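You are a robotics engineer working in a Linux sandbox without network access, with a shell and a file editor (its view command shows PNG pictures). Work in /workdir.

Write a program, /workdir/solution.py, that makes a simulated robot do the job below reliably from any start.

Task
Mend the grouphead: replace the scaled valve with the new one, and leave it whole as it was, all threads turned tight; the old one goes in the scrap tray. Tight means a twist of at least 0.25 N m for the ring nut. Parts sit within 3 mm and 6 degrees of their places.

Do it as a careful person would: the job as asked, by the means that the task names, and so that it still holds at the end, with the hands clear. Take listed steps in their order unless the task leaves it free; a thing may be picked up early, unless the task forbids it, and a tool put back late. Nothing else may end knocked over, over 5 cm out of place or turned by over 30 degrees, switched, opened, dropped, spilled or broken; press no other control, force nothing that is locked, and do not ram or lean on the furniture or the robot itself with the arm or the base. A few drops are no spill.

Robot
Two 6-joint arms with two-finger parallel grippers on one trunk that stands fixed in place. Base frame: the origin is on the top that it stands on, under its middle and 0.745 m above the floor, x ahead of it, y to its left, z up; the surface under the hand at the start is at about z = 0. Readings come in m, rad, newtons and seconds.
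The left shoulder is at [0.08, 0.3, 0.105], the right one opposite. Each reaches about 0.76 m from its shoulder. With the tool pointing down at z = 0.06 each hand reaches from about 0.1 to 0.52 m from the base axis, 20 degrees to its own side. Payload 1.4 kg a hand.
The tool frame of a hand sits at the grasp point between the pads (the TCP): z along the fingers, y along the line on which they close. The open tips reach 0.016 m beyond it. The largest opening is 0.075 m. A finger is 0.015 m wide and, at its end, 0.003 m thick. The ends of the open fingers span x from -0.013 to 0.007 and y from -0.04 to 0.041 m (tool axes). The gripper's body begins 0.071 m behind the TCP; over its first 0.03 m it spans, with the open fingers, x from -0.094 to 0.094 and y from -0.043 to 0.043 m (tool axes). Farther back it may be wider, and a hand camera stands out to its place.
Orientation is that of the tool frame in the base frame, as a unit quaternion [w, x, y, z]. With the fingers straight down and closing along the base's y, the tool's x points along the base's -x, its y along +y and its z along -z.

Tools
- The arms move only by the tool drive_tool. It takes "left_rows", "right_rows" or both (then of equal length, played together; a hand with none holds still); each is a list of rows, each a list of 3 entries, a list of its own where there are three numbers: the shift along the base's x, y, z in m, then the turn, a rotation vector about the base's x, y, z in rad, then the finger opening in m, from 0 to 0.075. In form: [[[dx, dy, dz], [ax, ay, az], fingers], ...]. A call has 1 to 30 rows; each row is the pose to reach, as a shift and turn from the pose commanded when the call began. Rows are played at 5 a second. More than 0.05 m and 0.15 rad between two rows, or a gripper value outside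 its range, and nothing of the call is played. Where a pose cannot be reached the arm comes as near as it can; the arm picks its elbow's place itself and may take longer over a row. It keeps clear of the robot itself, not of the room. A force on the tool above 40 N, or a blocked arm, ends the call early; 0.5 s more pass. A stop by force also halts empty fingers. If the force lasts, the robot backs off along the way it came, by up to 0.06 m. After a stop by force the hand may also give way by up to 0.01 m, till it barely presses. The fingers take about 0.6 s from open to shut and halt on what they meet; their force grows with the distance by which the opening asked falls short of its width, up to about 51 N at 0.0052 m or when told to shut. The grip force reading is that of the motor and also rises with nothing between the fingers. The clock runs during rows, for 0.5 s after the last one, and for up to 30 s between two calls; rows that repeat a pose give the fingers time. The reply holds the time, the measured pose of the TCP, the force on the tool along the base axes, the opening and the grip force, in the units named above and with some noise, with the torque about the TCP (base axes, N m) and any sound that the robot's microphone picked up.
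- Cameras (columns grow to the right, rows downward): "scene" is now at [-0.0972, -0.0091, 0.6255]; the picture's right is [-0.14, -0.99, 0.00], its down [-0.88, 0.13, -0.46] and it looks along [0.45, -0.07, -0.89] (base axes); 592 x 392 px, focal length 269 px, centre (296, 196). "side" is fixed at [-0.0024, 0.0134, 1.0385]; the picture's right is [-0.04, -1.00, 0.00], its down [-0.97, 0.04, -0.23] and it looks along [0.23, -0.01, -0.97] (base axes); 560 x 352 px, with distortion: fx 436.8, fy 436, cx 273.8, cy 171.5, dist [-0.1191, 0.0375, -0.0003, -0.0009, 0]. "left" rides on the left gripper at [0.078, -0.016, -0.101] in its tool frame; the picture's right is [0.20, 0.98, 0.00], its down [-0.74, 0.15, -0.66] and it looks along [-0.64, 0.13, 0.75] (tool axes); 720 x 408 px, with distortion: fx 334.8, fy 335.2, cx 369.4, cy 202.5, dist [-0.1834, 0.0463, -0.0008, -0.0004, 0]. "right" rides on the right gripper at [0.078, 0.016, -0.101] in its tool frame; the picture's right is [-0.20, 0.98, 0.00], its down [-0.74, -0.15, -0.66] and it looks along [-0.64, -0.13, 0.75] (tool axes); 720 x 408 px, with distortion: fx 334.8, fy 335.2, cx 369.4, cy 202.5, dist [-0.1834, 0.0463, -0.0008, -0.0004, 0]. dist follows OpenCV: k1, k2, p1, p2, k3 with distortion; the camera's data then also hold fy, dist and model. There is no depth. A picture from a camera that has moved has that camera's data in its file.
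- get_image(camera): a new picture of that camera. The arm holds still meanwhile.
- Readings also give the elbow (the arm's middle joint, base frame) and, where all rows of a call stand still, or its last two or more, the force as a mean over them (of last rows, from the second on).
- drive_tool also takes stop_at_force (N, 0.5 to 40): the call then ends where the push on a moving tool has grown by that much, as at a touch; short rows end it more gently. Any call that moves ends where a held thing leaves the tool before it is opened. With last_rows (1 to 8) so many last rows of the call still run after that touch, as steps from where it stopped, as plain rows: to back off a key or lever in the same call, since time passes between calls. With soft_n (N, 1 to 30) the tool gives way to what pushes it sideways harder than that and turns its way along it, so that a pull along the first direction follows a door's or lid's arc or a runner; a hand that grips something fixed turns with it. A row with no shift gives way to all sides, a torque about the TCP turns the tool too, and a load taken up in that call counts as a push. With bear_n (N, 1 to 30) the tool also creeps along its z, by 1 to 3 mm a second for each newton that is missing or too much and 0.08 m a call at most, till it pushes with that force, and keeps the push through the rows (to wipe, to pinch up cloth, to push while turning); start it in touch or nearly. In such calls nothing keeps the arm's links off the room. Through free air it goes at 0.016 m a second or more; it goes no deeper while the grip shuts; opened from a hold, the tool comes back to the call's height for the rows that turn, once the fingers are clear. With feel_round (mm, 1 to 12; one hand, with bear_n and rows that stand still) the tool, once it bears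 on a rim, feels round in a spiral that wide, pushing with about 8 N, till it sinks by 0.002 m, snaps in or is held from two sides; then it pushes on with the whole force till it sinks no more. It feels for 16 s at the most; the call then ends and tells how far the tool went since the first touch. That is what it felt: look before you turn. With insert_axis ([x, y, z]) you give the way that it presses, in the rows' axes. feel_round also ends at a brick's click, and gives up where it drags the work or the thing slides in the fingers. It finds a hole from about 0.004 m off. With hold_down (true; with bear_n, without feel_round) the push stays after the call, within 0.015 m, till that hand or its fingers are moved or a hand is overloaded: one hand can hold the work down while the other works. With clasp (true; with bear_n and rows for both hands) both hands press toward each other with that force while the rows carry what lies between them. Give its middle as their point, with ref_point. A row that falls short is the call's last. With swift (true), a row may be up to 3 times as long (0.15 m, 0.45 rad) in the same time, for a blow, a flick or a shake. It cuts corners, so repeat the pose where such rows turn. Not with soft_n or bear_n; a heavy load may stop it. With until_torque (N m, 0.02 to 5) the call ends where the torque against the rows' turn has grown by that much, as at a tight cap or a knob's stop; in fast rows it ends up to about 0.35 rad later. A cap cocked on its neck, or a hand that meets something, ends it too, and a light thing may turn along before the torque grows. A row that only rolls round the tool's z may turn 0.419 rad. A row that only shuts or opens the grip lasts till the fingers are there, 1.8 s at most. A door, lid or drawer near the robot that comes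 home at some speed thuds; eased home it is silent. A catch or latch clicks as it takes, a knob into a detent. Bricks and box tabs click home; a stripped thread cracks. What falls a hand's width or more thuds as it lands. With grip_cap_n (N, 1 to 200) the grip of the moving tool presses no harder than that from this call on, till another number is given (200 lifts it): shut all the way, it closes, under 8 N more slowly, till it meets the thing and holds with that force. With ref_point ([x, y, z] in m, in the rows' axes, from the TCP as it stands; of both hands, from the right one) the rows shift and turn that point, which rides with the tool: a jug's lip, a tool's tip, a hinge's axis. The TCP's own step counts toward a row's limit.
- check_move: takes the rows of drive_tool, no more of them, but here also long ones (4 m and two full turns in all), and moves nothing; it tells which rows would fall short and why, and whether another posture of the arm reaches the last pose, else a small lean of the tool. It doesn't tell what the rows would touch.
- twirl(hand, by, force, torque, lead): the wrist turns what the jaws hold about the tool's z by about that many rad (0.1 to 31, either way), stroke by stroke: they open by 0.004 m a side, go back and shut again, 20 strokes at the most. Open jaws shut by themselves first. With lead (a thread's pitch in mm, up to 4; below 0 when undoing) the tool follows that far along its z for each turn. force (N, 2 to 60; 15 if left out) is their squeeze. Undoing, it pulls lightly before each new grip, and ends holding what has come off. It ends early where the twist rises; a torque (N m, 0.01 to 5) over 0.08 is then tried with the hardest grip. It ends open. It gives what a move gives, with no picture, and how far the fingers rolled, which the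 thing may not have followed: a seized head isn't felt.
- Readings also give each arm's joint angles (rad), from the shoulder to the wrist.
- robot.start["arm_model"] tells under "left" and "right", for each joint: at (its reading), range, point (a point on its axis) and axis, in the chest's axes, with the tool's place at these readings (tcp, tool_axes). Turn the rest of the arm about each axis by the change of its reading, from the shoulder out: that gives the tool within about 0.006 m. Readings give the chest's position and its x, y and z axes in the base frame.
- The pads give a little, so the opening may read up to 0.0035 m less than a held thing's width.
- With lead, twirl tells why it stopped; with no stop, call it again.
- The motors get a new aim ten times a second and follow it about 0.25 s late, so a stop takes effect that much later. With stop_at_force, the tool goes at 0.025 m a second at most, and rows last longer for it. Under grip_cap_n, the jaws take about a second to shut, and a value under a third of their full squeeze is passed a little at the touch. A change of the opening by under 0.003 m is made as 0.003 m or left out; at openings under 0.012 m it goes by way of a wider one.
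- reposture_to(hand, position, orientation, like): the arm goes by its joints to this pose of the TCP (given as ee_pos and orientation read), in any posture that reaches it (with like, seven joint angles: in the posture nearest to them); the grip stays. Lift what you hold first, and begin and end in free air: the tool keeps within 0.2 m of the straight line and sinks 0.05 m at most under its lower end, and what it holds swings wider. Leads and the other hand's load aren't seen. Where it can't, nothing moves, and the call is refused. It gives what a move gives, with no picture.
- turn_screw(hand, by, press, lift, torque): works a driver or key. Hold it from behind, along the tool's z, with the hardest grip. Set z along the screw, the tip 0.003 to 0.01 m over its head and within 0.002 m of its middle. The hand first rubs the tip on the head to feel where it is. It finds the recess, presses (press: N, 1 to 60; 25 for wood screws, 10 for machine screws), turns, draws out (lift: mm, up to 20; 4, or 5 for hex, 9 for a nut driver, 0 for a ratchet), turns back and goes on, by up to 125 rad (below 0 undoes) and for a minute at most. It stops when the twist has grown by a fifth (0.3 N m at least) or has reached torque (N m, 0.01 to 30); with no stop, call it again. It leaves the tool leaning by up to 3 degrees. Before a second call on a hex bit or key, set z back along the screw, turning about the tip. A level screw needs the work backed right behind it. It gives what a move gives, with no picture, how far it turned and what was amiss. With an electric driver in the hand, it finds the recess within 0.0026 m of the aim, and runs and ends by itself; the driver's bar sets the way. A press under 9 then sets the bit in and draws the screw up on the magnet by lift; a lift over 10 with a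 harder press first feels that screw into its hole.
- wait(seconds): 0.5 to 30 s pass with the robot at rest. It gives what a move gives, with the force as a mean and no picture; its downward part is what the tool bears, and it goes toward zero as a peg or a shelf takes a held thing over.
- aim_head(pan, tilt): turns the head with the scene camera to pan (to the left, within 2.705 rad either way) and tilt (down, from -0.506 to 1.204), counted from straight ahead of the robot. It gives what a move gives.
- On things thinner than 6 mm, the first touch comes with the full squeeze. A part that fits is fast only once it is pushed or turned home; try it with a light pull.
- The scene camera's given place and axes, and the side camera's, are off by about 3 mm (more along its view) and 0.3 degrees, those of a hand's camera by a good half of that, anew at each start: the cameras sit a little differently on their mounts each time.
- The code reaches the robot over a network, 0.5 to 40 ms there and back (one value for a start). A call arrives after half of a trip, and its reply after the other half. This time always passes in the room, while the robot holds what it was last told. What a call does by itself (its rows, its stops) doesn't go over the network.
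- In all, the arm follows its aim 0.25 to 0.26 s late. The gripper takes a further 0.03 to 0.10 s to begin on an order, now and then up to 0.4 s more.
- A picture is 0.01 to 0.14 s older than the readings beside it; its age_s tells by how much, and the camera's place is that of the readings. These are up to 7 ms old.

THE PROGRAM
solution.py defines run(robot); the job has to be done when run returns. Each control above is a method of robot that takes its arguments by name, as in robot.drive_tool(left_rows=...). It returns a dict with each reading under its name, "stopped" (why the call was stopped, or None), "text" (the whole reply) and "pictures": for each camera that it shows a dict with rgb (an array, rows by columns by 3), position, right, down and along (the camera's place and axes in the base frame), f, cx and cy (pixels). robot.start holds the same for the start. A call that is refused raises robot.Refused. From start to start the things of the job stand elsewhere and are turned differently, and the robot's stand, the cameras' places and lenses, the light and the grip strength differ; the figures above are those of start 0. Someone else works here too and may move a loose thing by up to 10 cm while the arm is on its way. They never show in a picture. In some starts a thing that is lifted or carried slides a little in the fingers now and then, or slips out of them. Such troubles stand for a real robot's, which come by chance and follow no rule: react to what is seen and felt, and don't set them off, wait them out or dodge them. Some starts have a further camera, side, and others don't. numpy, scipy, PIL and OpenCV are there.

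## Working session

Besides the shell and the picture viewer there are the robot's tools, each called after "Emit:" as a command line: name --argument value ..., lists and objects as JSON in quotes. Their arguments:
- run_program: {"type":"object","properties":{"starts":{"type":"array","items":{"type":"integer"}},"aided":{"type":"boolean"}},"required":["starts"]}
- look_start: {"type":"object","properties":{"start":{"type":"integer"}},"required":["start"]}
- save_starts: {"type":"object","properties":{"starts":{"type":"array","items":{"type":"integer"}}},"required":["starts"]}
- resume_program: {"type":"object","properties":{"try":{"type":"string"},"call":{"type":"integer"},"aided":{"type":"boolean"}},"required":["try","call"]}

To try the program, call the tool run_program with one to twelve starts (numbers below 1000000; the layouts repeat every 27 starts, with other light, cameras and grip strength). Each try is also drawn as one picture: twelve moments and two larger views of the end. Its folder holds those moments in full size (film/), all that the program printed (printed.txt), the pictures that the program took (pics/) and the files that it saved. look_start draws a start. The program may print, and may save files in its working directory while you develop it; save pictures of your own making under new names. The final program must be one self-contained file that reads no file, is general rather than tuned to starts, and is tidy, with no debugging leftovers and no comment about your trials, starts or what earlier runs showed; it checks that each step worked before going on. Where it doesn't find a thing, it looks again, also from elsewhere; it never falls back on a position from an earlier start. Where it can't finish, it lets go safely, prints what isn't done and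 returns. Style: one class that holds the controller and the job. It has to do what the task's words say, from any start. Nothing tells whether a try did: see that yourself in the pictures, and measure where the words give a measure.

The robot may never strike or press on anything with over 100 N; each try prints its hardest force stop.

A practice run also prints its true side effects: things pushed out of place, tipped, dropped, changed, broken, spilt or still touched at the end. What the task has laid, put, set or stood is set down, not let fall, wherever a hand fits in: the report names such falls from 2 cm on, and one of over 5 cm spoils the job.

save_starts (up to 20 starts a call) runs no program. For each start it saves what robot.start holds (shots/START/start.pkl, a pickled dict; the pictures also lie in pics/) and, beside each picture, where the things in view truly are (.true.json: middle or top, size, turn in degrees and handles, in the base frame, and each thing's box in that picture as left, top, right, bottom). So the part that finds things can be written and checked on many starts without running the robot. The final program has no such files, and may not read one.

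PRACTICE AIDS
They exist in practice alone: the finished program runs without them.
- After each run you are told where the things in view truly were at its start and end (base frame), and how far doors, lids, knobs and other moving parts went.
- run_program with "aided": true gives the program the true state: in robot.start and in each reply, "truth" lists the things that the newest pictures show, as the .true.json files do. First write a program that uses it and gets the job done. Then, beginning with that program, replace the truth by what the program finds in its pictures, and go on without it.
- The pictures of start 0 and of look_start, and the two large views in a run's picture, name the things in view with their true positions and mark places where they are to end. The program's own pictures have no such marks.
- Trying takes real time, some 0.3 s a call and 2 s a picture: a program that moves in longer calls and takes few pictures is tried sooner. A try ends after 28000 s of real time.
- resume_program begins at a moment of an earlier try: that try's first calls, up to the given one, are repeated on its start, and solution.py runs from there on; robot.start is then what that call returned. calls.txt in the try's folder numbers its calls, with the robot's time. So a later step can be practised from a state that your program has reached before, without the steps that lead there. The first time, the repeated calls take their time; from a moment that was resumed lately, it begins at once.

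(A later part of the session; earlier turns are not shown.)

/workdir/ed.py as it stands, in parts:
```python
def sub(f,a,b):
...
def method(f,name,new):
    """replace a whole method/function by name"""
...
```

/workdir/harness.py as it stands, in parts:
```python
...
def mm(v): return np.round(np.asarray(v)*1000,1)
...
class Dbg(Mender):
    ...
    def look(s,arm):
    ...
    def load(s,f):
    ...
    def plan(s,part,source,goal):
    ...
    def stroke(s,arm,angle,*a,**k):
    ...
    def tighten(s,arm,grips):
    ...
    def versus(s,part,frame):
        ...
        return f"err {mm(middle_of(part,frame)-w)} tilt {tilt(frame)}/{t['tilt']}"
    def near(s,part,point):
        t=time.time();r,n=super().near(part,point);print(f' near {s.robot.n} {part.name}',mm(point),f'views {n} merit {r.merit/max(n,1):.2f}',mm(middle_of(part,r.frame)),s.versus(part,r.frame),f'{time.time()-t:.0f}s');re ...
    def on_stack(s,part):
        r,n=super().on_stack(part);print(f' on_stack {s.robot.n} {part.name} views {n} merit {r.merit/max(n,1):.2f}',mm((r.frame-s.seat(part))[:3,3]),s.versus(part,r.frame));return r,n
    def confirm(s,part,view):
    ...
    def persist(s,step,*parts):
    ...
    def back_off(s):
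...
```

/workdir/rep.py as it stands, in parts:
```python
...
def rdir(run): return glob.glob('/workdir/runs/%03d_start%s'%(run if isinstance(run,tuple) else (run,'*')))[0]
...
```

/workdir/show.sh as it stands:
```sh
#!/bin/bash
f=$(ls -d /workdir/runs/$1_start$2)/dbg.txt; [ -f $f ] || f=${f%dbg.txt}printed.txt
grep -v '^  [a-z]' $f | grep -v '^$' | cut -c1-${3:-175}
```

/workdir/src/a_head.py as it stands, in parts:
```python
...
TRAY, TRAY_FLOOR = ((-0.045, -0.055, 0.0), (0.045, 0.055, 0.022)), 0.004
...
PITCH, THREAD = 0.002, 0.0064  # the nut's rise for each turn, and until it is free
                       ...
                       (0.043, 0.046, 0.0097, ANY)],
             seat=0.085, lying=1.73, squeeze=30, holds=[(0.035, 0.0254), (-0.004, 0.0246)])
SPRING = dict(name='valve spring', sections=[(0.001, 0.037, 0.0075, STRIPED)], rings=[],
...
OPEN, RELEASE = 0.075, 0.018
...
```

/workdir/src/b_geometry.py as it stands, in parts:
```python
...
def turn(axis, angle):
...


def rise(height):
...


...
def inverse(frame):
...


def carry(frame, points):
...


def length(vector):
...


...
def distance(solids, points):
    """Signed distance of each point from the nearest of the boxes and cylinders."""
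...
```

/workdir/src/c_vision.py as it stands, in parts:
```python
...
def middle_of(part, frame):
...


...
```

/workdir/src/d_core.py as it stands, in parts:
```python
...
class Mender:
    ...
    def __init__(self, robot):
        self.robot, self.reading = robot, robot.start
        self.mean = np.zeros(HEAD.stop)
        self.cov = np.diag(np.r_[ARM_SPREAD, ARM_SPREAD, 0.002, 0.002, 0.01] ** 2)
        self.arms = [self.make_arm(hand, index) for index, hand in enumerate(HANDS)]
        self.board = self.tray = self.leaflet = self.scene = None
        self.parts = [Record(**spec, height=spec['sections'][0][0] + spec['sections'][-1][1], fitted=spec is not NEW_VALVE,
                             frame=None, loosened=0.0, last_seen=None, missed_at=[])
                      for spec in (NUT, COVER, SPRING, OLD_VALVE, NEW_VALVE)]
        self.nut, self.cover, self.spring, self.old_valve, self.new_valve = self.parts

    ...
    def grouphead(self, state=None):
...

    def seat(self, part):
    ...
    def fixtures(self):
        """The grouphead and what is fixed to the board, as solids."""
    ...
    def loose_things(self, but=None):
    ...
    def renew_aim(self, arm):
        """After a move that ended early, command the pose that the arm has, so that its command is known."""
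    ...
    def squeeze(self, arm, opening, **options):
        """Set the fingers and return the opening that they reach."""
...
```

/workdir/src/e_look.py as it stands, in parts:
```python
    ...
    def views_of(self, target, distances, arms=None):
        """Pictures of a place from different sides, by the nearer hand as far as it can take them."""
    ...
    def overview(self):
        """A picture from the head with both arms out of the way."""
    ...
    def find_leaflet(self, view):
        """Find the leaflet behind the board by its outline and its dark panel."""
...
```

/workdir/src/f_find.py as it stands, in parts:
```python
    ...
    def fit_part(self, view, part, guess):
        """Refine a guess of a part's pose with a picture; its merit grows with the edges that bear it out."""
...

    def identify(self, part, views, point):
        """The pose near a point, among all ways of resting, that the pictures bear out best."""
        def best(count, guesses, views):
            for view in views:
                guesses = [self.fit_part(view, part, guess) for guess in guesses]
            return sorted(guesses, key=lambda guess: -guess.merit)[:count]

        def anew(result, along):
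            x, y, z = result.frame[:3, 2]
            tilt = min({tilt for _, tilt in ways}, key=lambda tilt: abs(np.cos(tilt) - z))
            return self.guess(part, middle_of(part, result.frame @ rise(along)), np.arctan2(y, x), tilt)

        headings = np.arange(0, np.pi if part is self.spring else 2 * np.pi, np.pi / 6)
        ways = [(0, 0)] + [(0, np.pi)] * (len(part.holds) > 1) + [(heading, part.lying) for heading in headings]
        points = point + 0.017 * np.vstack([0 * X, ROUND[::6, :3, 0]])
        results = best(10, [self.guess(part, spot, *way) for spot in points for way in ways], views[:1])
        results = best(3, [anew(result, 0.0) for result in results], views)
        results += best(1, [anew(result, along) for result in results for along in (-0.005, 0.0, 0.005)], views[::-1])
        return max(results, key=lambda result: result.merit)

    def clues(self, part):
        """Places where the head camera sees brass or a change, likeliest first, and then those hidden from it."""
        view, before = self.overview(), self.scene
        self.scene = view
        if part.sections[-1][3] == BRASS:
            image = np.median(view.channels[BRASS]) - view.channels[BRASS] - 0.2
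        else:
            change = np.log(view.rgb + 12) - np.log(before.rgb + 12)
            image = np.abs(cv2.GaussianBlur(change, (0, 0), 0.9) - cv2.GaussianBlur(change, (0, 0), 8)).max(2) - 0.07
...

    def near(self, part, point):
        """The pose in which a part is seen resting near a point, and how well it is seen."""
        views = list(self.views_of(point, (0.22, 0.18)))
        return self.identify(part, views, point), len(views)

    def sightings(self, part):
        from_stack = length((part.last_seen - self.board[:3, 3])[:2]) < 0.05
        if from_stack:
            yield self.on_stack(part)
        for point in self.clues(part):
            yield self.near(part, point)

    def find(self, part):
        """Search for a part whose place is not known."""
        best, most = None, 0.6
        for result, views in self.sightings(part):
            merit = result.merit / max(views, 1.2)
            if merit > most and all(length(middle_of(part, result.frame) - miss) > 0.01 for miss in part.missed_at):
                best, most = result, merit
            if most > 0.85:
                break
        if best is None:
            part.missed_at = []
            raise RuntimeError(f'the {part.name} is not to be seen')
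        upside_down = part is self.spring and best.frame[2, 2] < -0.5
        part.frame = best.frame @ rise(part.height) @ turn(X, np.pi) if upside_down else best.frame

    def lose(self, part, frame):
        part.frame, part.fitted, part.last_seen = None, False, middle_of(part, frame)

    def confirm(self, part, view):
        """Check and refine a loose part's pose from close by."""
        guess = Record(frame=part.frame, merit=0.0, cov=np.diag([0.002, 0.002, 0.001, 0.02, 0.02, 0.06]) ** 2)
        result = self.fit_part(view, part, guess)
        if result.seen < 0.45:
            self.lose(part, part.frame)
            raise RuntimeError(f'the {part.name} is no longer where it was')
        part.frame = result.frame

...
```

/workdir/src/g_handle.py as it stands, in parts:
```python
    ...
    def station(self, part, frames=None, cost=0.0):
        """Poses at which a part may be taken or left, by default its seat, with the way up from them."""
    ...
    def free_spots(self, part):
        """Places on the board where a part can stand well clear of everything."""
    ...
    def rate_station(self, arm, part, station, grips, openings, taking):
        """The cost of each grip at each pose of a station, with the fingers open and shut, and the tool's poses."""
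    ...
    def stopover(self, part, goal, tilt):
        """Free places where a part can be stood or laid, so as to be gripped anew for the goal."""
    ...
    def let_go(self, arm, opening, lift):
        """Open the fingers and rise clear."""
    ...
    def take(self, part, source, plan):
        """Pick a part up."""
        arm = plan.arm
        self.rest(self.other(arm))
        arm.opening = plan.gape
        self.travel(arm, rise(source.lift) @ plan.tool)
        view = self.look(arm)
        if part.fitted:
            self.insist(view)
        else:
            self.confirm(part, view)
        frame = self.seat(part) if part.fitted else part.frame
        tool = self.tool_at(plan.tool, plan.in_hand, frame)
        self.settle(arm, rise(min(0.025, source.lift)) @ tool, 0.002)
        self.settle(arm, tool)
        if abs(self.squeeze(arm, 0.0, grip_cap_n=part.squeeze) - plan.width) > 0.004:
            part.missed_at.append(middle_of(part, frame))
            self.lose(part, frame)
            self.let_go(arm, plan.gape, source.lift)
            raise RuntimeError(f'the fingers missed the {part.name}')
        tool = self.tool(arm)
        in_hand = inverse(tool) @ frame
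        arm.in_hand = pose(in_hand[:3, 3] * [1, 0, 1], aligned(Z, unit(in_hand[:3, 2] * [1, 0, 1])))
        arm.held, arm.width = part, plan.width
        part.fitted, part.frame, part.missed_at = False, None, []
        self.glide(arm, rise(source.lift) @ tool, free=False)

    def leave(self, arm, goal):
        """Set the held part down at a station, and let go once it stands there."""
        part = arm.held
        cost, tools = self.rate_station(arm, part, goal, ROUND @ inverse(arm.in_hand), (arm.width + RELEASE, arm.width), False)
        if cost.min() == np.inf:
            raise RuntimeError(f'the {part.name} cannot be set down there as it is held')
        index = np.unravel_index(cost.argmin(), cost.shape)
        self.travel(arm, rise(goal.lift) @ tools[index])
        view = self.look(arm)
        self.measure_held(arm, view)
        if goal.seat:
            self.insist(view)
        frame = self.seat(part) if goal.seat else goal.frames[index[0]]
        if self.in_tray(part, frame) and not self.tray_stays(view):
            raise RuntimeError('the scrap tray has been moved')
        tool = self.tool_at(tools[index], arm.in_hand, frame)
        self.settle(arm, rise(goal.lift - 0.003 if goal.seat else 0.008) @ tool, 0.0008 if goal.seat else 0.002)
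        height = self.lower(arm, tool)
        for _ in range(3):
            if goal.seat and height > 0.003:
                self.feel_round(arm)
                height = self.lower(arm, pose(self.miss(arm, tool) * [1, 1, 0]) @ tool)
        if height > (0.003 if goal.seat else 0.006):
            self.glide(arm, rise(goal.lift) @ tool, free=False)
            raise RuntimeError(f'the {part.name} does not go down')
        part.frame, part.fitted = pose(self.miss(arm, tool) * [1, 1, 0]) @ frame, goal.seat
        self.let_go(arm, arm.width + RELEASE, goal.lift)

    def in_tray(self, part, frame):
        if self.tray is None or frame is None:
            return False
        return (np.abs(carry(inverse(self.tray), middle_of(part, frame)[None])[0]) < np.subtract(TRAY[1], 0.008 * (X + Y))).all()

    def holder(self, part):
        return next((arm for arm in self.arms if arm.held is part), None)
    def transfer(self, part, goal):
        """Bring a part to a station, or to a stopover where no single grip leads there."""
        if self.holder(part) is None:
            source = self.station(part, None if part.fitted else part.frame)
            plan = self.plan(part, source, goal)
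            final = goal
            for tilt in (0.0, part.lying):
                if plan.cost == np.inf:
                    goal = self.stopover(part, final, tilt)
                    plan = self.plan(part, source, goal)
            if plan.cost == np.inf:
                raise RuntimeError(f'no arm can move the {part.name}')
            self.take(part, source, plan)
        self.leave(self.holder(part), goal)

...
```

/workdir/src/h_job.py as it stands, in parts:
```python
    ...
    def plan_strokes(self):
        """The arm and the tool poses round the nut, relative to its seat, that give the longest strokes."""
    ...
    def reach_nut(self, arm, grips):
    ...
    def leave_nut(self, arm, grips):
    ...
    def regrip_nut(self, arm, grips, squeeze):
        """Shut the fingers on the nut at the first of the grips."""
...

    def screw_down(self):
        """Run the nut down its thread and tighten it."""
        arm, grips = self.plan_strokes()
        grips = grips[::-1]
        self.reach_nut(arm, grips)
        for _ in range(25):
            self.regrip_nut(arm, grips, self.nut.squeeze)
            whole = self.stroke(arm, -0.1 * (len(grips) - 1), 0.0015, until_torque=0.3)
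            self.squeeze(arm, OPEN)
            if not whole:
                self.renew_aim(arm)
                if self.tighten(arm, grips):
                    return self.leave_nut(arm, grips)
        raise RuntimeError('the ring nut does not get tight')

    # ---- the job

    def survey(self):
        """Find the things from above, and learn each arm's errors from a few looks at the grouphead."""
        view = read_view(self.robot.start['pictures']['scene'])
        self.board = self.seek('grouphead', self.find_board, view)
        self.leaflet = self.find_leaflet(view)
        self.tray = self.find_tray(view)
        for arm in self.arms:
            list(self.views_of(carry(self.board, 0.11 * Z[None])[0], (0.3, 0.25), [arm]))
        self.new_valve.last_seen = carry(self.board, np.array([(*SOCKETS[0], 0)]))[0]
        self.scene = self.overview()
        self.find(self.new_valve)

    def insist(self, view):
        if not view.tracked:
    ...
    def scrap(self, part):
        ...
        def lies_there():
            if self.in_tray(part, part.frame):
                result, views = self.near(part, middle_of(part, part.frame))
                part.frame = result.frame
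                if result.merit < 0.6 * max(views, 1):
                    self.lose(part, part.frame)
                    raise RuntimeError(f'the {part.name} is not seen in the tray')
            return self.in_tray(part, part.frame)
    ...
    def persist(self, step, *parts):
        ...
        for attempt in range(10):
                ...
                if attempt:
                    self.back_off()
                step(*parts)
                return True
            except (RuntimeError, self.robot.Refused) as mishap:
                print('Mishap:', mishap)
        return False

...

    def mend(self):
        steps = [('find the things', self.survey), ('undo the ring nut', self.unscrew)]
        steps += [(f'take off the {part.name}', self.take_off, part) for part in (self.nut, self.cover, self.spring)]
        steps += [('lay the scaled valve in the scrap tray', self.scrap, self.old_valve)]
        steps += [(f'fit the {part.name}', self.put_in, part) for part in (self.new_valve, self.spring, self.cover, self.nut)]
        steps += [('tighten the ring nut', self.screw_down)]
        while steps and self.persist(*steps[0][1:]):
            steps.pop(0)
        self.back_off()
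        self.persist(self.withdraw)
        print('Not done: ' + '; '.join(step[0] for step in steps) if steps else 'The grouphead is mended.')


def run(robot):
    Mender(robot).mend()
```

```bash
cd /workdir; cat > t.py <<'E'
from ed import *
sub('src/a_head.py',"holds=[(0.035, 0.0254), (-0.004, 0.0246)]","holds=[(0.039, 0.0254), (-0.006, 0.0246)]")
f='src/f_find.py'
method(f,'identify','''
    def identify(self, part, views, point):
        """The pose near a point, among all ways of resting, that the pictures bear out best."""
        solids = self.fixtures() + self.loose_things(but=part)

        def free(guess):
            return distance(solids, middle_of(part, guess.frame)[None])[0] > 0.001

        def best(count, guesses, views):
            for view in views:
                guesses = [self.fit_part(view, part, guess) for guess in guesses if free(guess)]
            return sorted(filter(free, guesses), key=lambda guess: -guess.merit)[:count]

        def anew(result, along):
            x, y, z = result.frame[:3, 2]
            tilt = min({tilt for _, tilt in ways}, key=lambda tilt: abs(np.cos(tilt) - z))
            return self.guess(part, middle_of(part, result.frame @ rise(along)), np.arctan2(y, x), tilt)

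        headings = np.arange(0, np.pi if part is self.spring else 2 * np.pi, np.pi / 6)
        ways = [(0, 0)] + [(0, np.pi)] * (len(part.holds) > 1) + [(heading, part.lying) for heading in headings]
        results = []
        for spot in point + 0.017 * np.vstack([0 * X, ROUND[::6, :3, 0]]):
            if not results or results[0].merit < 1.15:
                results = best(10, results + best(10, [self.guess(part, spot, *way) for way in ways], views[:1]), [])
        results = best(3, [anew(result, 0.0) for result in results], views)
        results += best(1, [anew(result, along) for result in results for along in (-0.005, 0.0, 0.005)], views[::-1])
        return max(results + [self.guess(part, point, 0, 0)], key=lambda result: result.merit)
''')
method(f,'on_stack','''
    def on_stack(self, part, views):
        """The pose in which a part is seen on the grouphead's mouth, and how well it is seen."""
        results = []
        for height in (0.0, 0.01, 0.02, 0.03, 0.04):
            guess = Record(frame=self.seat(part) @ rise(height), merit=0.0,
                           cov=np.diag([0.001 + 0.15 * height] * 2 + [0.004] + [0.03 + 6 * height] * 2 + [0.01]) ** 2)
            for view in views:
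                guess = self.fit_part(view, part, guess)
            results.append(guess)
        best = max(results, key=lambda result: result.merit)
        return best.frame, best.merit / max(len(views), 1.2)

    def seated(self, part, frame):
        local = inverse(self.seat(part)) @ frame
        return length(local[:3, 3]) < 0.005 and local[2, 2] > np.cos(0.15)
''')
method(f,'near','''
    def near(self, part, point):
        """The pose in which a part is seen resting near a point, and how well it is seen."""
        views = list(self.views_of(point, (0.22, 0.18)))
        best = self.identify(part, views, point)
        return best.frame, best.merit / max(len(views), 1.2)
''')
method(f,'sightings','''
    def sightings(self, part):
        mouth = self.grouphead()[:3, 3] + 0.125 * Z
        if length((part.last_seen - mouth)[:2]) < 0.05:
            yield self.on_stack(part, list(self.views_of(mouth, (0.19, 0.17))))
        for point in self.clues(part):
            yield self.near(part, point)
''')
method(f,'find','''
    def find(self, part):
        """Search for a part whose place is not known, passing over places where it was twice missed."""
        best, most = None, 0.6
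        for frame, merit in self.sightings(part):
            if merit > most and sum(length(middle_of(part, frame) - miss) < 0.01 for miss in part.missed_at) < 2:
                best, most = frame, merit
            if most > 0.85:
                break
        if best is None:
            part.missed_at = []
            raise RuntimeError(f'the {part.name} is not to be seen')
        upside_down = part is self.spring and best[2, 2] < -0.5
        part.frame = best @ rise(part.height) @ turn(X, np.pi) if upside_down else best
        part.fitted = self.seated(part, part.frame)
''')
f='src/g_handle.py'
sub(f,"""        self.let_go(arm, arm.width + RELEASE, goal.lift)
""","""        self.let_go(arm, arm.width + RELEASE, goal.lift)
        if goal.seat:
            self.squeeze(arm, OPEN)
            seen, merit = self.on_stack(part, [self.look(arm)])
            if merit < 0.55 or not self.seated(part, seen):
                self.lose(part, frame)
""")
method(f,'in_tray','''
    def in_tray(self, part, frame):
        if self.tray is None or frame is None:
            return False
        return (np.abs(carry(inverse(self.tray), middle_of(part, frame)[None])[0, :2]) < np.subtract(TRAY[1][:2], 0.008)).all()
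''')
sub(f,"""            if plan.cost == np.inf:
                raise RuntimeError(f'no arm can move the {part.name}')
""","""            if plan.cost == np.inf:
                self.give_up_place(part, source.frames[0])
                raise RuntimeError(f'no arm can move the {part.name}')
""")
sub(f,"""            part.missed_at.append(middle_of(part, frame))
            self.lose(part, frame)
""","""            self.give_up_place(part, frame)
""")
sub('src/f_find.py',"""    def confirm(self""","""    def give_up_place(self, part, frame):
        part.missed_at.append(middle_of(part, frame))
        self.lose(part, frame)

    def confirm(self""")
f='src/h_job.py'
sub(f,"""                result, views = self.near(part, middle_of(part, part.frame))
                part.frame = result.frame
                if result.merit < 0.6 * max(views, 1):
""","""                part.frame, merit = self.near(part, middle_of(part, part.frame))
                if merit < 0.6:
""")
sub(f,"""        self.scene = self.overview()
""","""        self.scene = self.overview()
        if self.leaflet is None:
            self.leaflet = self.find_leaflet(self.scene)
""")
method(f,'screw_down','''
    def screw_down(self):
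        """Run the nut down its thread and tighten it. It stays loose if it jams early or never gets to an end."""
        arm, grips = self.plan_strokes()
        grips, angle, jams = grips[::-1], 0.1 * (len(grips) - 1), 0
        self.reach_nut(arm, grips)
        for _ in range(int(2 * np.pi * (THREAD / PITCH + 3) / angle) + 3):
            self.regrip_nut(arm, grips, self.nut.squeeze)
            whole = self.stroke(arm, -angle, 0.0015, until_torque=0.3)
            self.squeeze(arm, OPEN)
            self.renew_aim(arm)
            jams = 0 if whole else jams + 1
            self.tight = not whole and self.nut.loosened < PITCH and self.tighten(arm, grips)
            if self.tight or jams > 2:
                break
        self.leave_nut(arm, grips)
''')
method(f,'mend','''
    def mend(self):
        """Do the steps in their order, and put the top together anew if the nut does not get tight."""
        parts = self.nut, self.cover, self.spring
        opening = [('undo the ring nut', self.unscrew)] + [(f'take off the {part.name}', self.take_off, part) for part in parts]
        exchange = [('scrap the scaled valve', self.scrap, self.old_valve), ('fit the new valve', self.put_in, self.new_valve)]
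        closing = [(f'fit the {part.name}', self.put_in, part) for part in parts[::-1]] + [('tighten the ring nut', self.screw_down)]
        steps, repeats = [('find the things', self.survey)] + opening + exchange + closing, 2
        while steps and self.persist(*steps[0][1:]):
            steps.pop(0)
            if not steps and not self.tight and repeats:
                steps, repeats = opening + closing, repeats - 1
        self.persist(self.withdraw)
        if self.tight:
            print('The grouphead is mended.')
        else:
            print('Not done:', '; '.join(step[0] for step in steps or closing[-1:]))
''')
sub(f,"""        for arm in self.arms:
            if arm.held is not None:
                self.leave(arm, self.free_spots(arm.held))
""","""        self.back_off()
        for arm in self.arms:
            if arm.held is not None:
                self.leave(arm, self.free_spots(arm.held))
""")
sub('src/d_core.py',"""        self.board = self.tray = self.leaflet = self.scene = None
""","""        self.board = self.tray = self.leaflet = self.scene = None
        self.tight = False
""")
method('harness.py','near','''
    def near(s,part,point):
        t=time.time();f,m=super().near(part,point);print(f' near {s.robot.n} {part.name}',mm(point),f'merit {m:.2f}',mm(middle_of(part,f)),s.versus(part,f),f'{time.time()-t:.0f}s');return f,m
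''')
method('harness.py','on_stack','''
    def on_stack(s,part,views):
        f,m=super().on_stack(part,views);print(f' on_stack {s.robot.n} {part.name} views {len(views)} merit {m:.2f}',mm((f-s.seat(part))[:3,3]),s.versus(part,f));return f,m
''')
E
python t.py && python build.py && python -c "import built"
```

```text
(no output)
```

Emit:
run_program --starts '[0,2,3,5,10,20]' --aided true

```text
start 0: the program ran to its end; ended at 2162 s after 765 calls; force stops 0; side effects: none; picture: runs/020_start0/film.png
truly, at the start (base frame, m): new valve middle [0.301, -0.079, 0.043], turned -7.0 degrees; valve cover middle [0.3, 0.125, 0.108], turned -90.0 degrees; ring nut middle [0.3, 0.125, 0.096], turned -90.0 degrees; scrap tray top [0.23, -0.04, 0.016], turned 90.0 degrees; grouphead leaflet middle [0.532, 0.165, 0.133], turned -90.0 degrees; spare grouphead middle [0.278, 0.125, 0.055], turned -90.0 degrees; white parts board middle [0.285, 0.125, 0.014], turned -90.0 degrees; scrap tray middle [0.23, -0.04, 0.023], turned -90.0 degrees
truly, at the end (base frame, m): new valve middle [0.299, 0.125, 0.091], turned 6.0 degrees; valve spring middle [0.3, 0.125, 0.098], turned -91.0 degrees; valve cover middle [0.365, 0.324, 0.035], turned -49.0 degrees; ring nut middle [0.245, 0.324, 0.022], turned 8.0 degrees; scaled valve middle [0.224, -0.035, 0.025], turned 171.0 degrees; scrap tray top [0.23, -0.04, 0.016], turned 90.0 degrees; scrap tray middle [0.23, -0.04, 0.023], turned -90.0 degrees; spare grouphead middle [0.277, 0.125, 0.055], turned -90.0 degrees; white parts board middle [0.285, 0.125, 0.014], turned -90.0 degrees; grouphead leaflet middle [0.532, 0.165, 0.133], turned -90.0 degrees
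Mishap: the valve spring is not to be seen
Mishap: the valve spring is not to be seen
Mishap: the valve spring is not to be seen
Mishap: the valve spring is not to be seen
Mishap: the valve spring is not to be seen
Mishap: the valve spring is not to be seen
Mishap: the valve spring is not to be seen
Not done: fit the valve spring; fit the valve cover; fit the ring nut; tighten the ring nut

start 2: the program ran to its end; ended at 1530 s after 356 calls; force stops 0; side effects: none; picture: runs/020_start2/film.png
truly, at the start (base frame, m): new valve middle [0.41, -0.05, 0.017], turned -146.0 degrees; valve cover middle [0.3, 0.125, 0.108], turned -90.0 degrees; ring nut middle [0.3, 0.125, 0.096], turned -90.0 degrees; scrap tray top [0.256, -0.009, 0.016], turned 88.0 degrees; grouphead leaflet middle [0.544, 0.22, 0.133], turned -85.0 degrees; spare grouphead middle [0.278, 0.125, 0.055], turned -90.0 degrees; white parts board middle [0.285, 0.125, 0.014], turned -90.0 degrees; scrap tray middle [0.256, -0.009, 0.023], turned -92.0 degrees
truly, at the end (base frame, m): new valve middle [0.41, -0.049, 0.017], turned -139.0 degrees; valve spring middle [0.285, 0.245, 0.031], turned -55.0 degrees; valve cover middle [0.364, 0.324, 0.035], turned -41.0 degrees; ring nut middle [0.246, 0.324, 0.022], turned 168.0 degrees; scaled valve middle [0.25, -0.015, 0.025], turned 114.0 degrees; scrap tray top [0.256, -0.009, 0.016], turned 88.0 degrees; spare grouphead middle [0.277, 0.125, 0.055], turned -90.0 degrees; white parts board middle [0.285, 0.125, 0.014], turned -90.0 degrees; grouphead leaflet middle [0.544, 0.22, 0.133], turned -85.0 degrees; scrap tray middle [0.256, -0.009, 0.023], turned -92.0 degrees
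Mishap: no arm can move the new valve
Mishap: no arm can move the new valve
Mishap: the new valve is not to be seen
Mishap: no arm can move the new valve
Mishap: no arm can move the new valve
Mishap: the new valve is not to be seen
Mishap: no arm can move the new valve
Not done: fit the new valve; fit the valve spring; fit the valve cover; fit the ring nut; tighten the ring nut

start 3: the program ran to its end; ended at 330 s after 173 calls; force stops 0; side effects: none; picture: runs/020_start3/film.png
truly, at the start (base frame, m): new valve middle [0.394, 0.092, 0.043], turned 66.0 degrees; valve cover middle [0.3, 0.075, 0.108], turned -90.0 degrees; ring nut middle [0.3, 0.075, 0.096], turned -90.0 degrees; scrap tray top [0.23, -0.09, 0.016], turned 90.0 degrees; grouphead leaflet middle [0.571, 0.162, 0.133], turned -90.0 degrees; spare grouphead middle [0.278, 0.075, 0.055], turned -90.0 degrees; white parts board middle [0.285, 0.075, 0.014], turned -90.0 degrees; scrap tray middle [0.23, -0.09, 0.023], turned -90.0 degrees
truly, at the end (base frame, m): new valve middle [0.204, 0.196, 0.043], turned 13.0 degrees; valve spring middle [0.284, 0.195, 0.031], turned -79.0 degrees; valve cover middle [0.364, 0.275, 0.035], turned -49.0 degrees; ring nut middle [0.246, 0.276, 0.022], turned 105.0 degrees; scaled valve middle [0.236, -0.082, 0.025], turned 7.0 degrees; scrap tray top [0.23, -0.09, 0.016], turned 90.0 degrees; scrap tray middle [0.23, -0.09, 0.023], turned -90.0 degrees; spare grouphead middle [0.277, 0.075, 0.055], turned -90.0 degrees; white parts board middle [0.285, 0.075, 0.014], turned -90.0 degrees; grouphead leaflet middle [0.571, 0.162, 0.133], turned -90.0 degrees
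Mishap: the new valve cannot be set down there as it is held
Mishap: the new valve cannot be set down there as it is held
Mishap: the new valve cannot be set down there as it is held
Mishap: the new valve cannot be set down there as it is held
Mishap: the new valve cannot be set down there as it is held
Mishap: the new valve cannot be set down there as it is held
Mishap: the new valve cannot be set down there as it is held
Not done: fit the new valve; fit the valve spring; fit the valve cover; fit the ring nut; tighten the ring nut

start 5: the program ran to its end; ended at 1370 s after 371 calls; force stops 0; side effects: none; picture: runs/020_start5/film.png
truly, at the start (base frame, m): new valve middle [0.438, -0.079, 0.009], turned 60.0 degrees; valve cover middle [0.3, 0.075, 0.108], turned -90.0 degrees; ring nut middle [0.3, 0.075, 0.096], turned -90.0 degrees; scrap tray top [0.23, -0.09, 0.016], turned 90.0 degrees; grouphead leaflet middle [0.553, 0.143, 0.133], turned -87.0 degrees; spare grouphead middle [0.278, 0.075, 0.055], turned -90.0 degrees; white parts board middle [0.285, 0.075, 0.014], turned -90.0 degrees; scrap tray middle [0.23, -0.09, 0.023], turned -90.0 degrees
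truly, at the end (base frame, m): new valve middle [0.438, -0.079, 0.009], turned 60.0 degrees; valve spring middle [0.285, 0.194, 0.031], turned -78.0 degrees; valve cover middle [0.363, 0.275, 0.035], turned -59.0 degrees; ring nut middle [0.244, 0.275, 0.022], turned 119.0 degrees; scaled valve middle [0.242, -0.077, 0.025], turned 6.0 degrees; scrap tray top [0.23, -0.09, 0.016], turned 90.0 degrees; scrap tray middle [0.23, -0.09, 0.023], turned -90.0 degrees; spare grouphead middle [0.277, 0.075, 0.055], turned -90.0 degrees; white parts board middle [0.285, 0.075, 0.014], turned -90.0 degrees; grouphead leaflet middle [0.553, 0.143, 0.133], turned -87.0 degrees
Mishap: no arm can move the new valve
Mishap: no arm can move the new valve
Mishap: the new valve is not to be seen
Mishap: no arm can move the new valve
Mishap: no arm can move the new valve
Mishap: the new valve is not to be seen
Mishap: no arm can move the new valve
Not done: fit the new valve; fit the valve spring; fit the valve cover; fit the ring nut; tighten the ring nut

start 10: the program ran to its end; ended at 385 s after 217 calls; force stops 0; side effects: none; picture: runs/020_start10/film.png
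truly, at the start (base frame, m): new valve middle [0.358, -0.1, 0.043], turned -109.0 degrees; valve cover middle [0.35, 0.025, 0.108], turned -90.0 degrees; ring nut middle [0.35, 0.025, 0.096], turned -90.0 degrees; scrap tray top [0.28, -0.14, 0.016], turned 90.0 degrees; scrap tray middle [0.28, -0.14, 0.023], turned -90.0 degrees; spare grouphead middle [0.328, 0.025, 0.055], turned -90.0 degrees; grouphead leaflet middle [0.602, 0.086, 0.133], turned -93.0 degrees; white parts board middle [0.335, 0.025, 0.014], turned -90.0 degrees
truly, at the end (base frame, m): new valve middle [0.35, 0.025, 0.091], turned -91.0 degrees; valve spring middle [0.296, 0.143, 0.031], turned -81.0 degrees; valve cover middle [0.374, 0.224, 0.035], turned -61.0 degrees; ring nut middle [0.254, 0.226, 0.022], turned 95.0 degrees; scaled valve middle [0.269, -0.13, 0.025], turned 162.0 degrees; scrap tray top [0.28, -0.14, 0.016], turned 90.0 degrees; scrap tray middle [0.28, -0.14, 0.023], turned -90.0 degrees; spare grouphead middle [0.328, 0.025, 0.055], turned -90.0 degrees; white parts board middle [0.335, 0.025, 0.014], turned -90.0 degrees
Mishap: the valve spring cannot be set down there as it is held
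Mishap: the valve spring cannot be set down there as it is held
Mishap: the valve spring cannot be set down there as it is held
Mishap: the valve spring cannot be set down there as it is held
Mishap: the valve spring cannot be set down there as it is held
Mishap: the valve spring cannot be set down there as it is held
Mishap: the valve spring cannot be set down there as it is held
Not done: fit the valve spring; fit the valve cover; fit the ring nut; tighten the ring nut

start 20: the program ran to its end; ended at 340 s after 186 calls; force stops 0; side effects: none; picture: runs/020_start20/film.png
truly, at the start (base frame, m): new valve middle [0.38, -0.209, 0.043], turned -97.0 degrees; valve cover middle [0.35, 0.025, 0.108], turned -90.0 degrees; ring nut middle [0.35, 0.025, 0.096], turned -90.0 degrees; scrap tray top [0.328, -0.117, 0.016], turned -76.0 degrees; scrap tray middle [0.328, -0.117, 0.023], turned 104.0 degrees; spare grouphead middle [0.328, 0.025, 0.055], turned -90.0 degrees; white parts board middle [0.335, 0.025, 0.014], turned -90.0 degrees; grouphead leaflet middle [0.608, 0.036, 0.133], turned -88.0 degrees
truly, at the end (base frame, m): new valve middle [0.349, 0.024, 0.091], turned -71.0 degrees; valve spring middle [0.295, 0.145, 0.031], turned -81.0 degrees; valve cover middle [0.375, 0.225, 0.035], turned -62.0 degrees; ring nut middle [0.255, 0.226, 0.022], turned 67.0 degrees; scaled valve middle [0.341, -0.123, 0.025], turned -87.0 degrees; scrap tray top [0.328, -0.117, 0.016], turned -76.0 degrees; scrap tray middle [0.328, -0.117, 0.023], turned 104.0 degrees; spare grouphead middle [0.327, 0.025, 0.055], turned -90.0 degrees; white parts board middle [0.335, 0.025, 0.014], turned -90.0 degrees
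Mishap: the valve spring cannot be set down there as it is held
Mishap: the valve spring cannot be set down there as it is held
Mishap: the valve spring cannot be set down there as it is held
Mishap: the valve spring cannot be set down there as it is held
Mishap: the valve spring cannot be set down there as it is held
Mishap: the valve spring cannot be set down there as it is held
Mishap: the valve spring cannot be set down there as it is held
Not done: fit the valve spring; fit the valve cover; fit the ring nut; tighten the ring nut
```

```bash
cd /workdir; for s in 0; do ./show.sh 020 $s | sed -n '/scrap/,$p' | head -40; done
```

```text
== step 132 scrap scaled valve
 plan scaled valve: right cost 1.43 lean 41 pitch 41 gape 0.044 inhand [36.9 -0.  42.1] 1.3s
 held 147 scaled valve seen 0.65 foot [-1.2  2.   1.3] before err [ 1.  -2.   0.4] tilt 60/59 after err [-0.2  0.   1.5] tilt 60/59
 lower 150 scaled valve n=2 miss [ 1.9 -1.1  2.5] F [-0.5, -2.4, 3.0]
 near 156 scaled valve [238.9 -40.4  34.6] merit 1.40 [229.2 -31.8  25.9] err [0.1 0.6 0.9] tilt 99/99 17s
== step 156 put_in new valve
 plan new valve: left cost 0.52 lean 10 pitch 11 gape 0.044 inhand [10.  -0.  55.1] 0.2s
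 confirm 160 new valve 88/98 moved [0.3 0.6 0.1] before err [-0.7 -0.5  0.6] tilt 0/0 after err [-0.4  0.   0.7] tilt 0/0
 held 169 new valve seen 0.61 foot [ 1.1 -0.6  2. ] before err [ 0.   0.4 -1.6] tilt 0/1 after err [0.7 0.2 0.4] tilt 1/1
 lower 182 new valve n=9 miss [-0.2 -0.8  0.4] F [-2.7, 0.9, 1.6]
 on_stack 186 new valve views 1 merit 0.80 [ 0.3  0.2 -0.2] err [ 1.3  0.7 -0.2] tilt 0/0
== step 186 put_in valve spring
 plan valve spring: left cost 0.52 lean 5 pitch 5 gape 0.052 inhand [ 3.3  0.  36.9] 0.1s
 confirm 189 valve spring 52/60 moved [-0.4  0.   0.2] before err [0.5 0.9 0. ] tilt 0/0 after err [0.1 1.  0.2] tilt 1/0
 held 196 valve spring seen 0.48 foot [-0.1  0.7  1.3] before err [0.3 0.7 1.1] tilt 1/1 after err [0.3 1.3 2.4] tilt 1/1
 lower 207 valve spring n=9 miss [0.2 0.  2.3] F [2.9, -2.4, 4.4]
 on_stack 211 valve spring views 1 merit 0.53 [-14.    5.   32.7] err [-6.9  4.6 31.4] tilt 21/0
 on_stack 215 valve spring views 2 merit 0.45 [-0.6 -0.2  7.9] err [0.3 0.  7.9] tilt 3/0
 near 221 valve spring [310. -78.  25.] merit 0.22 [342.9 -81.6  23.6] err [  37.8 -209.2  -74.4] tilt 87/0 17s
 near 226 valve spring [288. 316.  25.] merit 0.08 [291.7 315.9  18.5] err [-13.5 188.3 -79.5] tilt 92/0 32s
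 near 229 valve spring [306. 126.  25.] merit 0.00 [306.  126.   44.7] err [  0.9  -1.6 -53.3] tilt 0/0 16s
 near 235 valve spring [210. 302.  25.] merit 0.20 [181.1 300.8  18. ] err [-124.   173.2  -80. ] tilt 87/0 27s
 near 238 valve spring [320.  90.  25.] merit 0.31 [323.2  65.7  34.2] err [ 18.1 -61.9 -63.8] tilt 91/0 23s
 near 244 valve spring [290. 180.  25.] merit 0.36 [259.3 180.6  28.8] err [-45.8  53.  -69.2] tilt 91/0 29s
 near 249 valve spring [260. 180.  25.] merit 0.36 [243.7 180.8  28.6] err [-61.4  53.2 -69.4] tilt 91/0 32s
 near 252 valve spring [380. 120.  25.] merit 0.46 [416.2 116.3  32.2] err [111.1 -11.4 -65.8] tilt 88/0 31s
 near 255 valve spring [380. 150.  25.] merit 0.53 [416.1 155.2  31. ] err [110.9  27.5 -67. ] tilt 93/0 27s
 near 263 valve spring [380.  90.  25.] merit 0.43 [421.3  94.5  21. ] err [116.2 -33.2 -77. ] tilt 90/0 44s
 near 269 valve spring [380. 180.  25.] merit 0.57 [421.8 165.   19.8] err [116.7  37.4 -78.2] tilt 90/0 36s
 near 272 valve spring [410. 120.  25.] merit 0.40 [422.9 131.5   8.1] err [117.7   3.9 -89.9] tilt 90/0 24s
 near 275 valve spring [410. 150.  25.] merit 0.40 [422.6 174.1   7.9] err [117.5  46.4 -90.1] tilt 92/0 25s
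 near 278 valve spring [410.  90.  25.] merit 0.41 [422.7  65.9   7.9] err [117.6 -61.7 -90.1] tilt 91/0 22s
 near 281 valve spring [410. 180.  25.] merit 0.39 [424.1 206.4   8.2] err [119.   78.8 -89.8] tilt 91/0 21s
Mishap: the valve spring is not to be seen
 on_stack 286 valve spring views 2 merit 0.53 [-1.1 -1.2  7.5] err [ 0.6 -0.5  7.5] tilt 5/0
 near 290 valve spring [280. 136.  25.] merit 0.27 [286.4 151.2  44.8] err [-18.7  23.6 -53.2] tilt 7/0 10s
 near 293 valve spring [216. 130.  25.] merit 0.16 [196.3 133.4  44.9] err [-108.8    5.8  -53.1] tilt 3/0 10s
 near 295 valve spring [320.  90.  25.] merit 0.00 [320.   90.   44.7] err [ 14.9 -37.6 -53.3] tilt 0/0 12s
 near 301 valve spring [290. 180.  25.] merit 0.39 [257.3 180.9  28.8] err [-47.8  53.3 -69.2] tilt 91/0 34s
 near 306 valve spring [260. 180.  25.] merit 0.39 [236.7 180.6  28.6] err [-68.4  53.  -69.4] tilt 91/0 31s
```

```bash
cd /workdir; for s in 3 10 20; do echo "#### $s"; ./show.sh 020 $s 150| sed -n '/put_in new/,$p' | uniq | head -16; done; for s in 2 5; do echo "#### $s"; ./show.sh 020 $s 150| grep -E "near|plan new" | head -9; done
```

```text
#### 3
== step 155 put_in new valve
 plan new valve: left cost 0.51 lean 5 pitch 5 gape 0.044 inhand [ 5.  -0.  55.8] 0.1s
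 confirm 158 new valve 60/72 moved [ 0.6 -0.2 -0.1] before err [ 0.3  0.2 -0.2] tilt 1/0 after err [ 1.   0.  -0.3] tilt 1/0
Mishap: the new valve cannot be set down there as it is held
== step 164 withdraw
 held 167 new valve seen 0.79 foot [-0.2  1.1 -0. ] before err [ 0.4 -1.7 -0.3] tilt 0/1 after err [ 0.4 -1.1 -0.4] tilt 1/1
 lower 170 new valve n=2 miss [-1.1  0.4 -1. ] F [-2.0, 2.0, 6.7]
Not done: fit the new valve; fit the valve spring; fit the valve cover; fit the ring nut; tighten the ring nut
#### 10
== step 168 put_in new valve
 plan new valve: right cost 0.57 lean 15 pitch 15 gape 0.044 inhand [14.9  0.  54. ] 0.2s
 confirm 170 new valve 89/100 moved [0.3 0.2 0. ] before err [-0.4 -0.2 -0. ] tilt 1/0 after err [-0.1 -0.  -0. ] tilt 0/0
 held 177 new valve seen 0.57 foot [ 0.2 -0.4 -0.4] before err [0.2 0.5 1.1] tilt 0/0 after err [0.4 0.2 0.7] tilt 0/0
 lower 191 new valve n=8 miss [-0.1  0.5  0.8] F [3.0, 2.8, 3.4]
 on_stack 195 new valve views 1 merit 0.71 [ 0.1 -0.1 -0. ] err [ 0.1 -0.2 -0. ] tilt 1/0
== step 195 put_in valve spring
 plan valve spring: right cost 0.62 lean 15 pitch 15 gape 0.052 inhand [ 9.9 -0.  35.7] 0.3s
 confirm 198 valve spring 35/60 moved [ 0.5 -1.2  0.2] before err [-1.3  1.8  0. ] tilt 0/0 after err [-0.8  0.7  0.2] tilt 1/0
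Mishap: the valve spring cannot be set down there as it is held
== step 205 withdraw
 held 207 valve spring seen 0.71 foot [0.3 1.1 4.1] before err [-1.3 -0.8 -3.2] tilt 1/0 after err [-1.1  0.   0.9] tilt 1/0
 lower 213 valve spring n=2 miss [-0.5 -0.1  2. ] F [2.1, 5.3, 4.6]
Not done: fit the valve spring; fit the valve cover; fit the ring nut; tighten the ring nut
#### 20
== step 148 put_in new valve
 plan new valve: right cost 0.56 lean 15 pitch 16 gape 0.044 inhand [14.9 -0.  54. ] 0.1s
 confirm 151 new valve 93/98 moved [ 0.2 -0.   0. ] before err [-0.5 -0.4  0.7] tilt 0/0 after err [-0.4 -0.4  0.8] tilt 0/0
 held 159 new valve seen 0.65 foot [-0.2 -0.4 -0.9] before err [0.8 1.1 1. ] tilt 1/1 after err [0.7 0.7 0.1] tilt 1/1
 lower 167 new valve n=7 miss [-0.1  0.7  1.9] F [3.3, 3.3, 3.1]
 on_stack 171 new valve views 1 merit 0.78 [ 0.4 -0.4 -0. ] err [ 1.5  0.7 -0. ] tilt 0/0
== step 171 put_in valve spring
 plan valve spring: left cost 0.57 lean 10 pitch 10 gape 0.052 inhand [ 6.6  0.  36.4] 0.3s
 confirm 174 valve spring 53/60 moved [0.6 0.7 0.4] before err [ 0.4 -0.4  0. ] tilt 0/0 after err [1.  0.2 0.4] tilt 1/0
Mishap: the valve spring cannot be set down there as it is held
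== step 178 withdraw
 held 180 valve spring seen 0.68 foot [ 0.7 -0.2  0.9] before err [ 0.7 -0.6  0. ] tilt 0/0 after err [ 1.  -0.5  0.9] tilt 1/0
 lower 183 valve spring n=2 miss [ 0.5 -0.8  0.2] F [1.7, -0.7, 8.4]
Not done: fit the valve spring; fit the valve cover; fit the ring nut; tighten the ring nut
#### 2
 near 19 new valve [402. -44.  25.] merit 0.96 [411.6 -46.6  17.1] err [ 0.8 -0.4  0.1] tilt 116/115 38s
 near 142 scaled valve [261.9  -4.2  34.6] merit 1.05 [250.5 -11.8  26.6] err [-0.4 -0.8  1.6] tilt 98/99 36s
 plan new valve none 1.0s
 plan new valve: left cost 0.48 lean 0 pitch 0 gape 0.044 inhand [-0.  0. 56.] 0.3s
 plan new valve none 0.7s
 plan new valve none 2.9s
 plan new valve none 1.0s
 near 148 new valve [408. -42.  25.] merit 0.97 [412.2 -45.6  16.6] err [ 1.4 -0.5 -0.4] tilt 115/115 28s
 plan new valve none 1.0s
#### 5
 near 19 new valve [426. -80.  25.] merit 1.29 [441.4 -82.2   7.8] err [ 2.2  0.8 -1.2] tilt 98/99 23s
 near 146 scaled valve [234.7 -92.   34.6] merit 1.42 [243.2 -80.9  26.3] err [0.1 0.1 1.3] tilt 98/99 16s
 plan new valve none 0.7s
 plan new valve: left cost 0.53 lean 10 pitch 10 gape 0.044 inhand [10.   0.  55.1] 0.2s
 plan new valve none 0.7s
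 plan new valve none 1.7s
 plan new valve none 0.9s
 near 152 new valve [426. -80.  25.] merit 1.29 [441.2 -82.6   8. ] err [ 2.1  0.4 -1. ] tilt 98/99 18s
 plan new valve none 1.0s
```

```bash
cd /workdir; ls runs/020_start5/step* runs/020_start2/step* runs/020_start3/step* runs/020_start10/step* runs/020_start20/step* | tr '\n' ' ' | sed 's/runs\/020_//g'; cat >> rep.py <<'E'
def step(run,n,cls=Mender):
    d=pickle.load(open(rdir(run)+f'/step{n:03d}.pkl','rb'));m=cls.__new__(cls);vars(m).update(d)
    for p,spec in zip(m.parts,(NUT,COVER,SPRING,OLD_VALVE,NEW_VALVE)): vars(p).update(spec)
    return m
E
cat > t.py <<'E'
from rep import *
m=step((20,5),146);p=m.new_valve;print(p.frame,m.leaflet,m.tray)
src=m.station(p,p.frame)
goal=m.stopover(p,m.station(p),0.0);print(goal.cost,goal.frames[:,:3,3])
for arm in m.arms:
  for g in m.grips(p,src,goal):
    a,t=m.rate_station(arm,p,src,g.frames,(g.gape,g.width),True)
    b,_=m.rate_station(arm,p,goal,g.frames,(g.width+RELEASE,g.width),False)
    if min(a.min(),b.min())<np.inf and g.gape>0.03: print(arm.name,'lean',180-tilt(g.frames[0]),mm(g.frames[0,:3,3]),round(a.min(),2),round(b.min(),2))
E
python t.py | head -100
```

```text
start10/step000.pkl start10/step019.pkl start10/step094.pkl start10/step115.pkl start10/step130.pkl start10/step145.pkl start10/step168.pkl start10/step195.pkl start10/step205.pkl start2/step000.pkl start2/step019.pkl start2/step074.pkl start2/step089.pkl start2/step104.pkl start2/step119.pkl start2/step142.pkl start2/step148.pkl start2/step208.pkl start2/step215.pkl start2/step221.pkl start2/step278.pkl start2/step285.pkl start2/step291.pkl start2/step348.pkl start2/step355.pkl start20/step000.pkl start20/step019.pkl start20/step078.pkl start20/step092.pkl start20/step108.pkl start20/step126.pkl start20/step148.pkl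 start20/step171.pkl start20/step178.pkl start3/step000.pkl start3/step020.pkl start3/step079.pkl start3/step099.pkl start3/step115.pkl start3/step130.pkl start3/step155.pkl start3/step164.pkl start5/step000.pkl start5/step019.pkl start5/step073.pkl start5/step090.pkl start5/step106.pkl start5/step122.pkl start5/step146.pkl start5/step152.pkl start5/step213.pkl start5/step220.pkl start5/step226.pkl start5/step288.pkl start5/step295.pkl start5/step301.pkl start5/step363.pkl start5/step370.pkl None [[ 0.9996 -0.0277  0.      0.4574]
 [ 0.0277  0.9996  0.      0.1351]
 [ 0.      0.      1.      0.    ]
 [ 0.      0.      0.      1.    ]] [[-1.     -0.0024  0.      0.2299]
 [ 0.0024 -1.      0.     -0.0918]
 [ 0.      0.      1.      0.012 ]
 [ 0.      0.      0.      1.    ]]
[0.5324] [[0.2064 0.1911 0.012 ]]
left lean 0 [ 0.  0. 56.] inf 0.55
left lean 5 [ 0.  0. 56.] inf 0.56
left lean 10 [ 0.  0. 56.] 0.39 0.58
left lean 15 [ 0.  0. 56.] 0.41 0.61
left lean 21 [ 0.  0. 56.] 0.44 0.66
left lean 26 [ 0.  0. 56.] 0.47 0.7
left lean 31 [ 0.  0. 56.] 0.5 0.76
left lean 36 [ 0.  0. 56.] 0.53 0.83
left lean 41 [ 0.  0. 56.] 0.56 0.9
left lean 46 [ 0.  0. 56.] 0.59 0.99
left lean 52 [ 0.  0. 56.] 0.63 1.09
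left lean 57 [ 0.  0. 56.] 0.68 1.28
left lean 62 [ 0.  0. 56.] 0.74 1.52
left lean 67 [ 0.  0. 56.] 0.81 inf
left lean 72 [ 0.  0. 56.] 0.89 inf
left lean 77 [ 0.  0. 56.] 1.02 inf
right lean 15 [ 0.  0. 56.] 0.43 inf
right lean 21 [ 0.  0. 56.] 0.44 0.6
right lean 26 [ 0.  0. 56.] 0.47 0.63
right lean 31 [ 0.  0. 56.] 0.5 0.68
right lean 36 [ 0.  0. 56.] 0.53 0.74
right lean 41 [ 0.  0. 56.] 0.56 0.8
right lean 46 [ 0.  0. 56.] 0.59 0.87
right lean 52 [ 0.  0. 56.] 0.63 0.95
right lean 57 [ 0.  0. 56.] 0.68 1.05
right lean 62 [ 0.  0. 56.] 0.74 1.36
right lean 67 [ 0.  0. 56.] 0.81 inf
right lean 72 [ 0.  0. 56.] 0.97 inf
right lean 77 [ 0.  0. 56.] 1.52 inf
```

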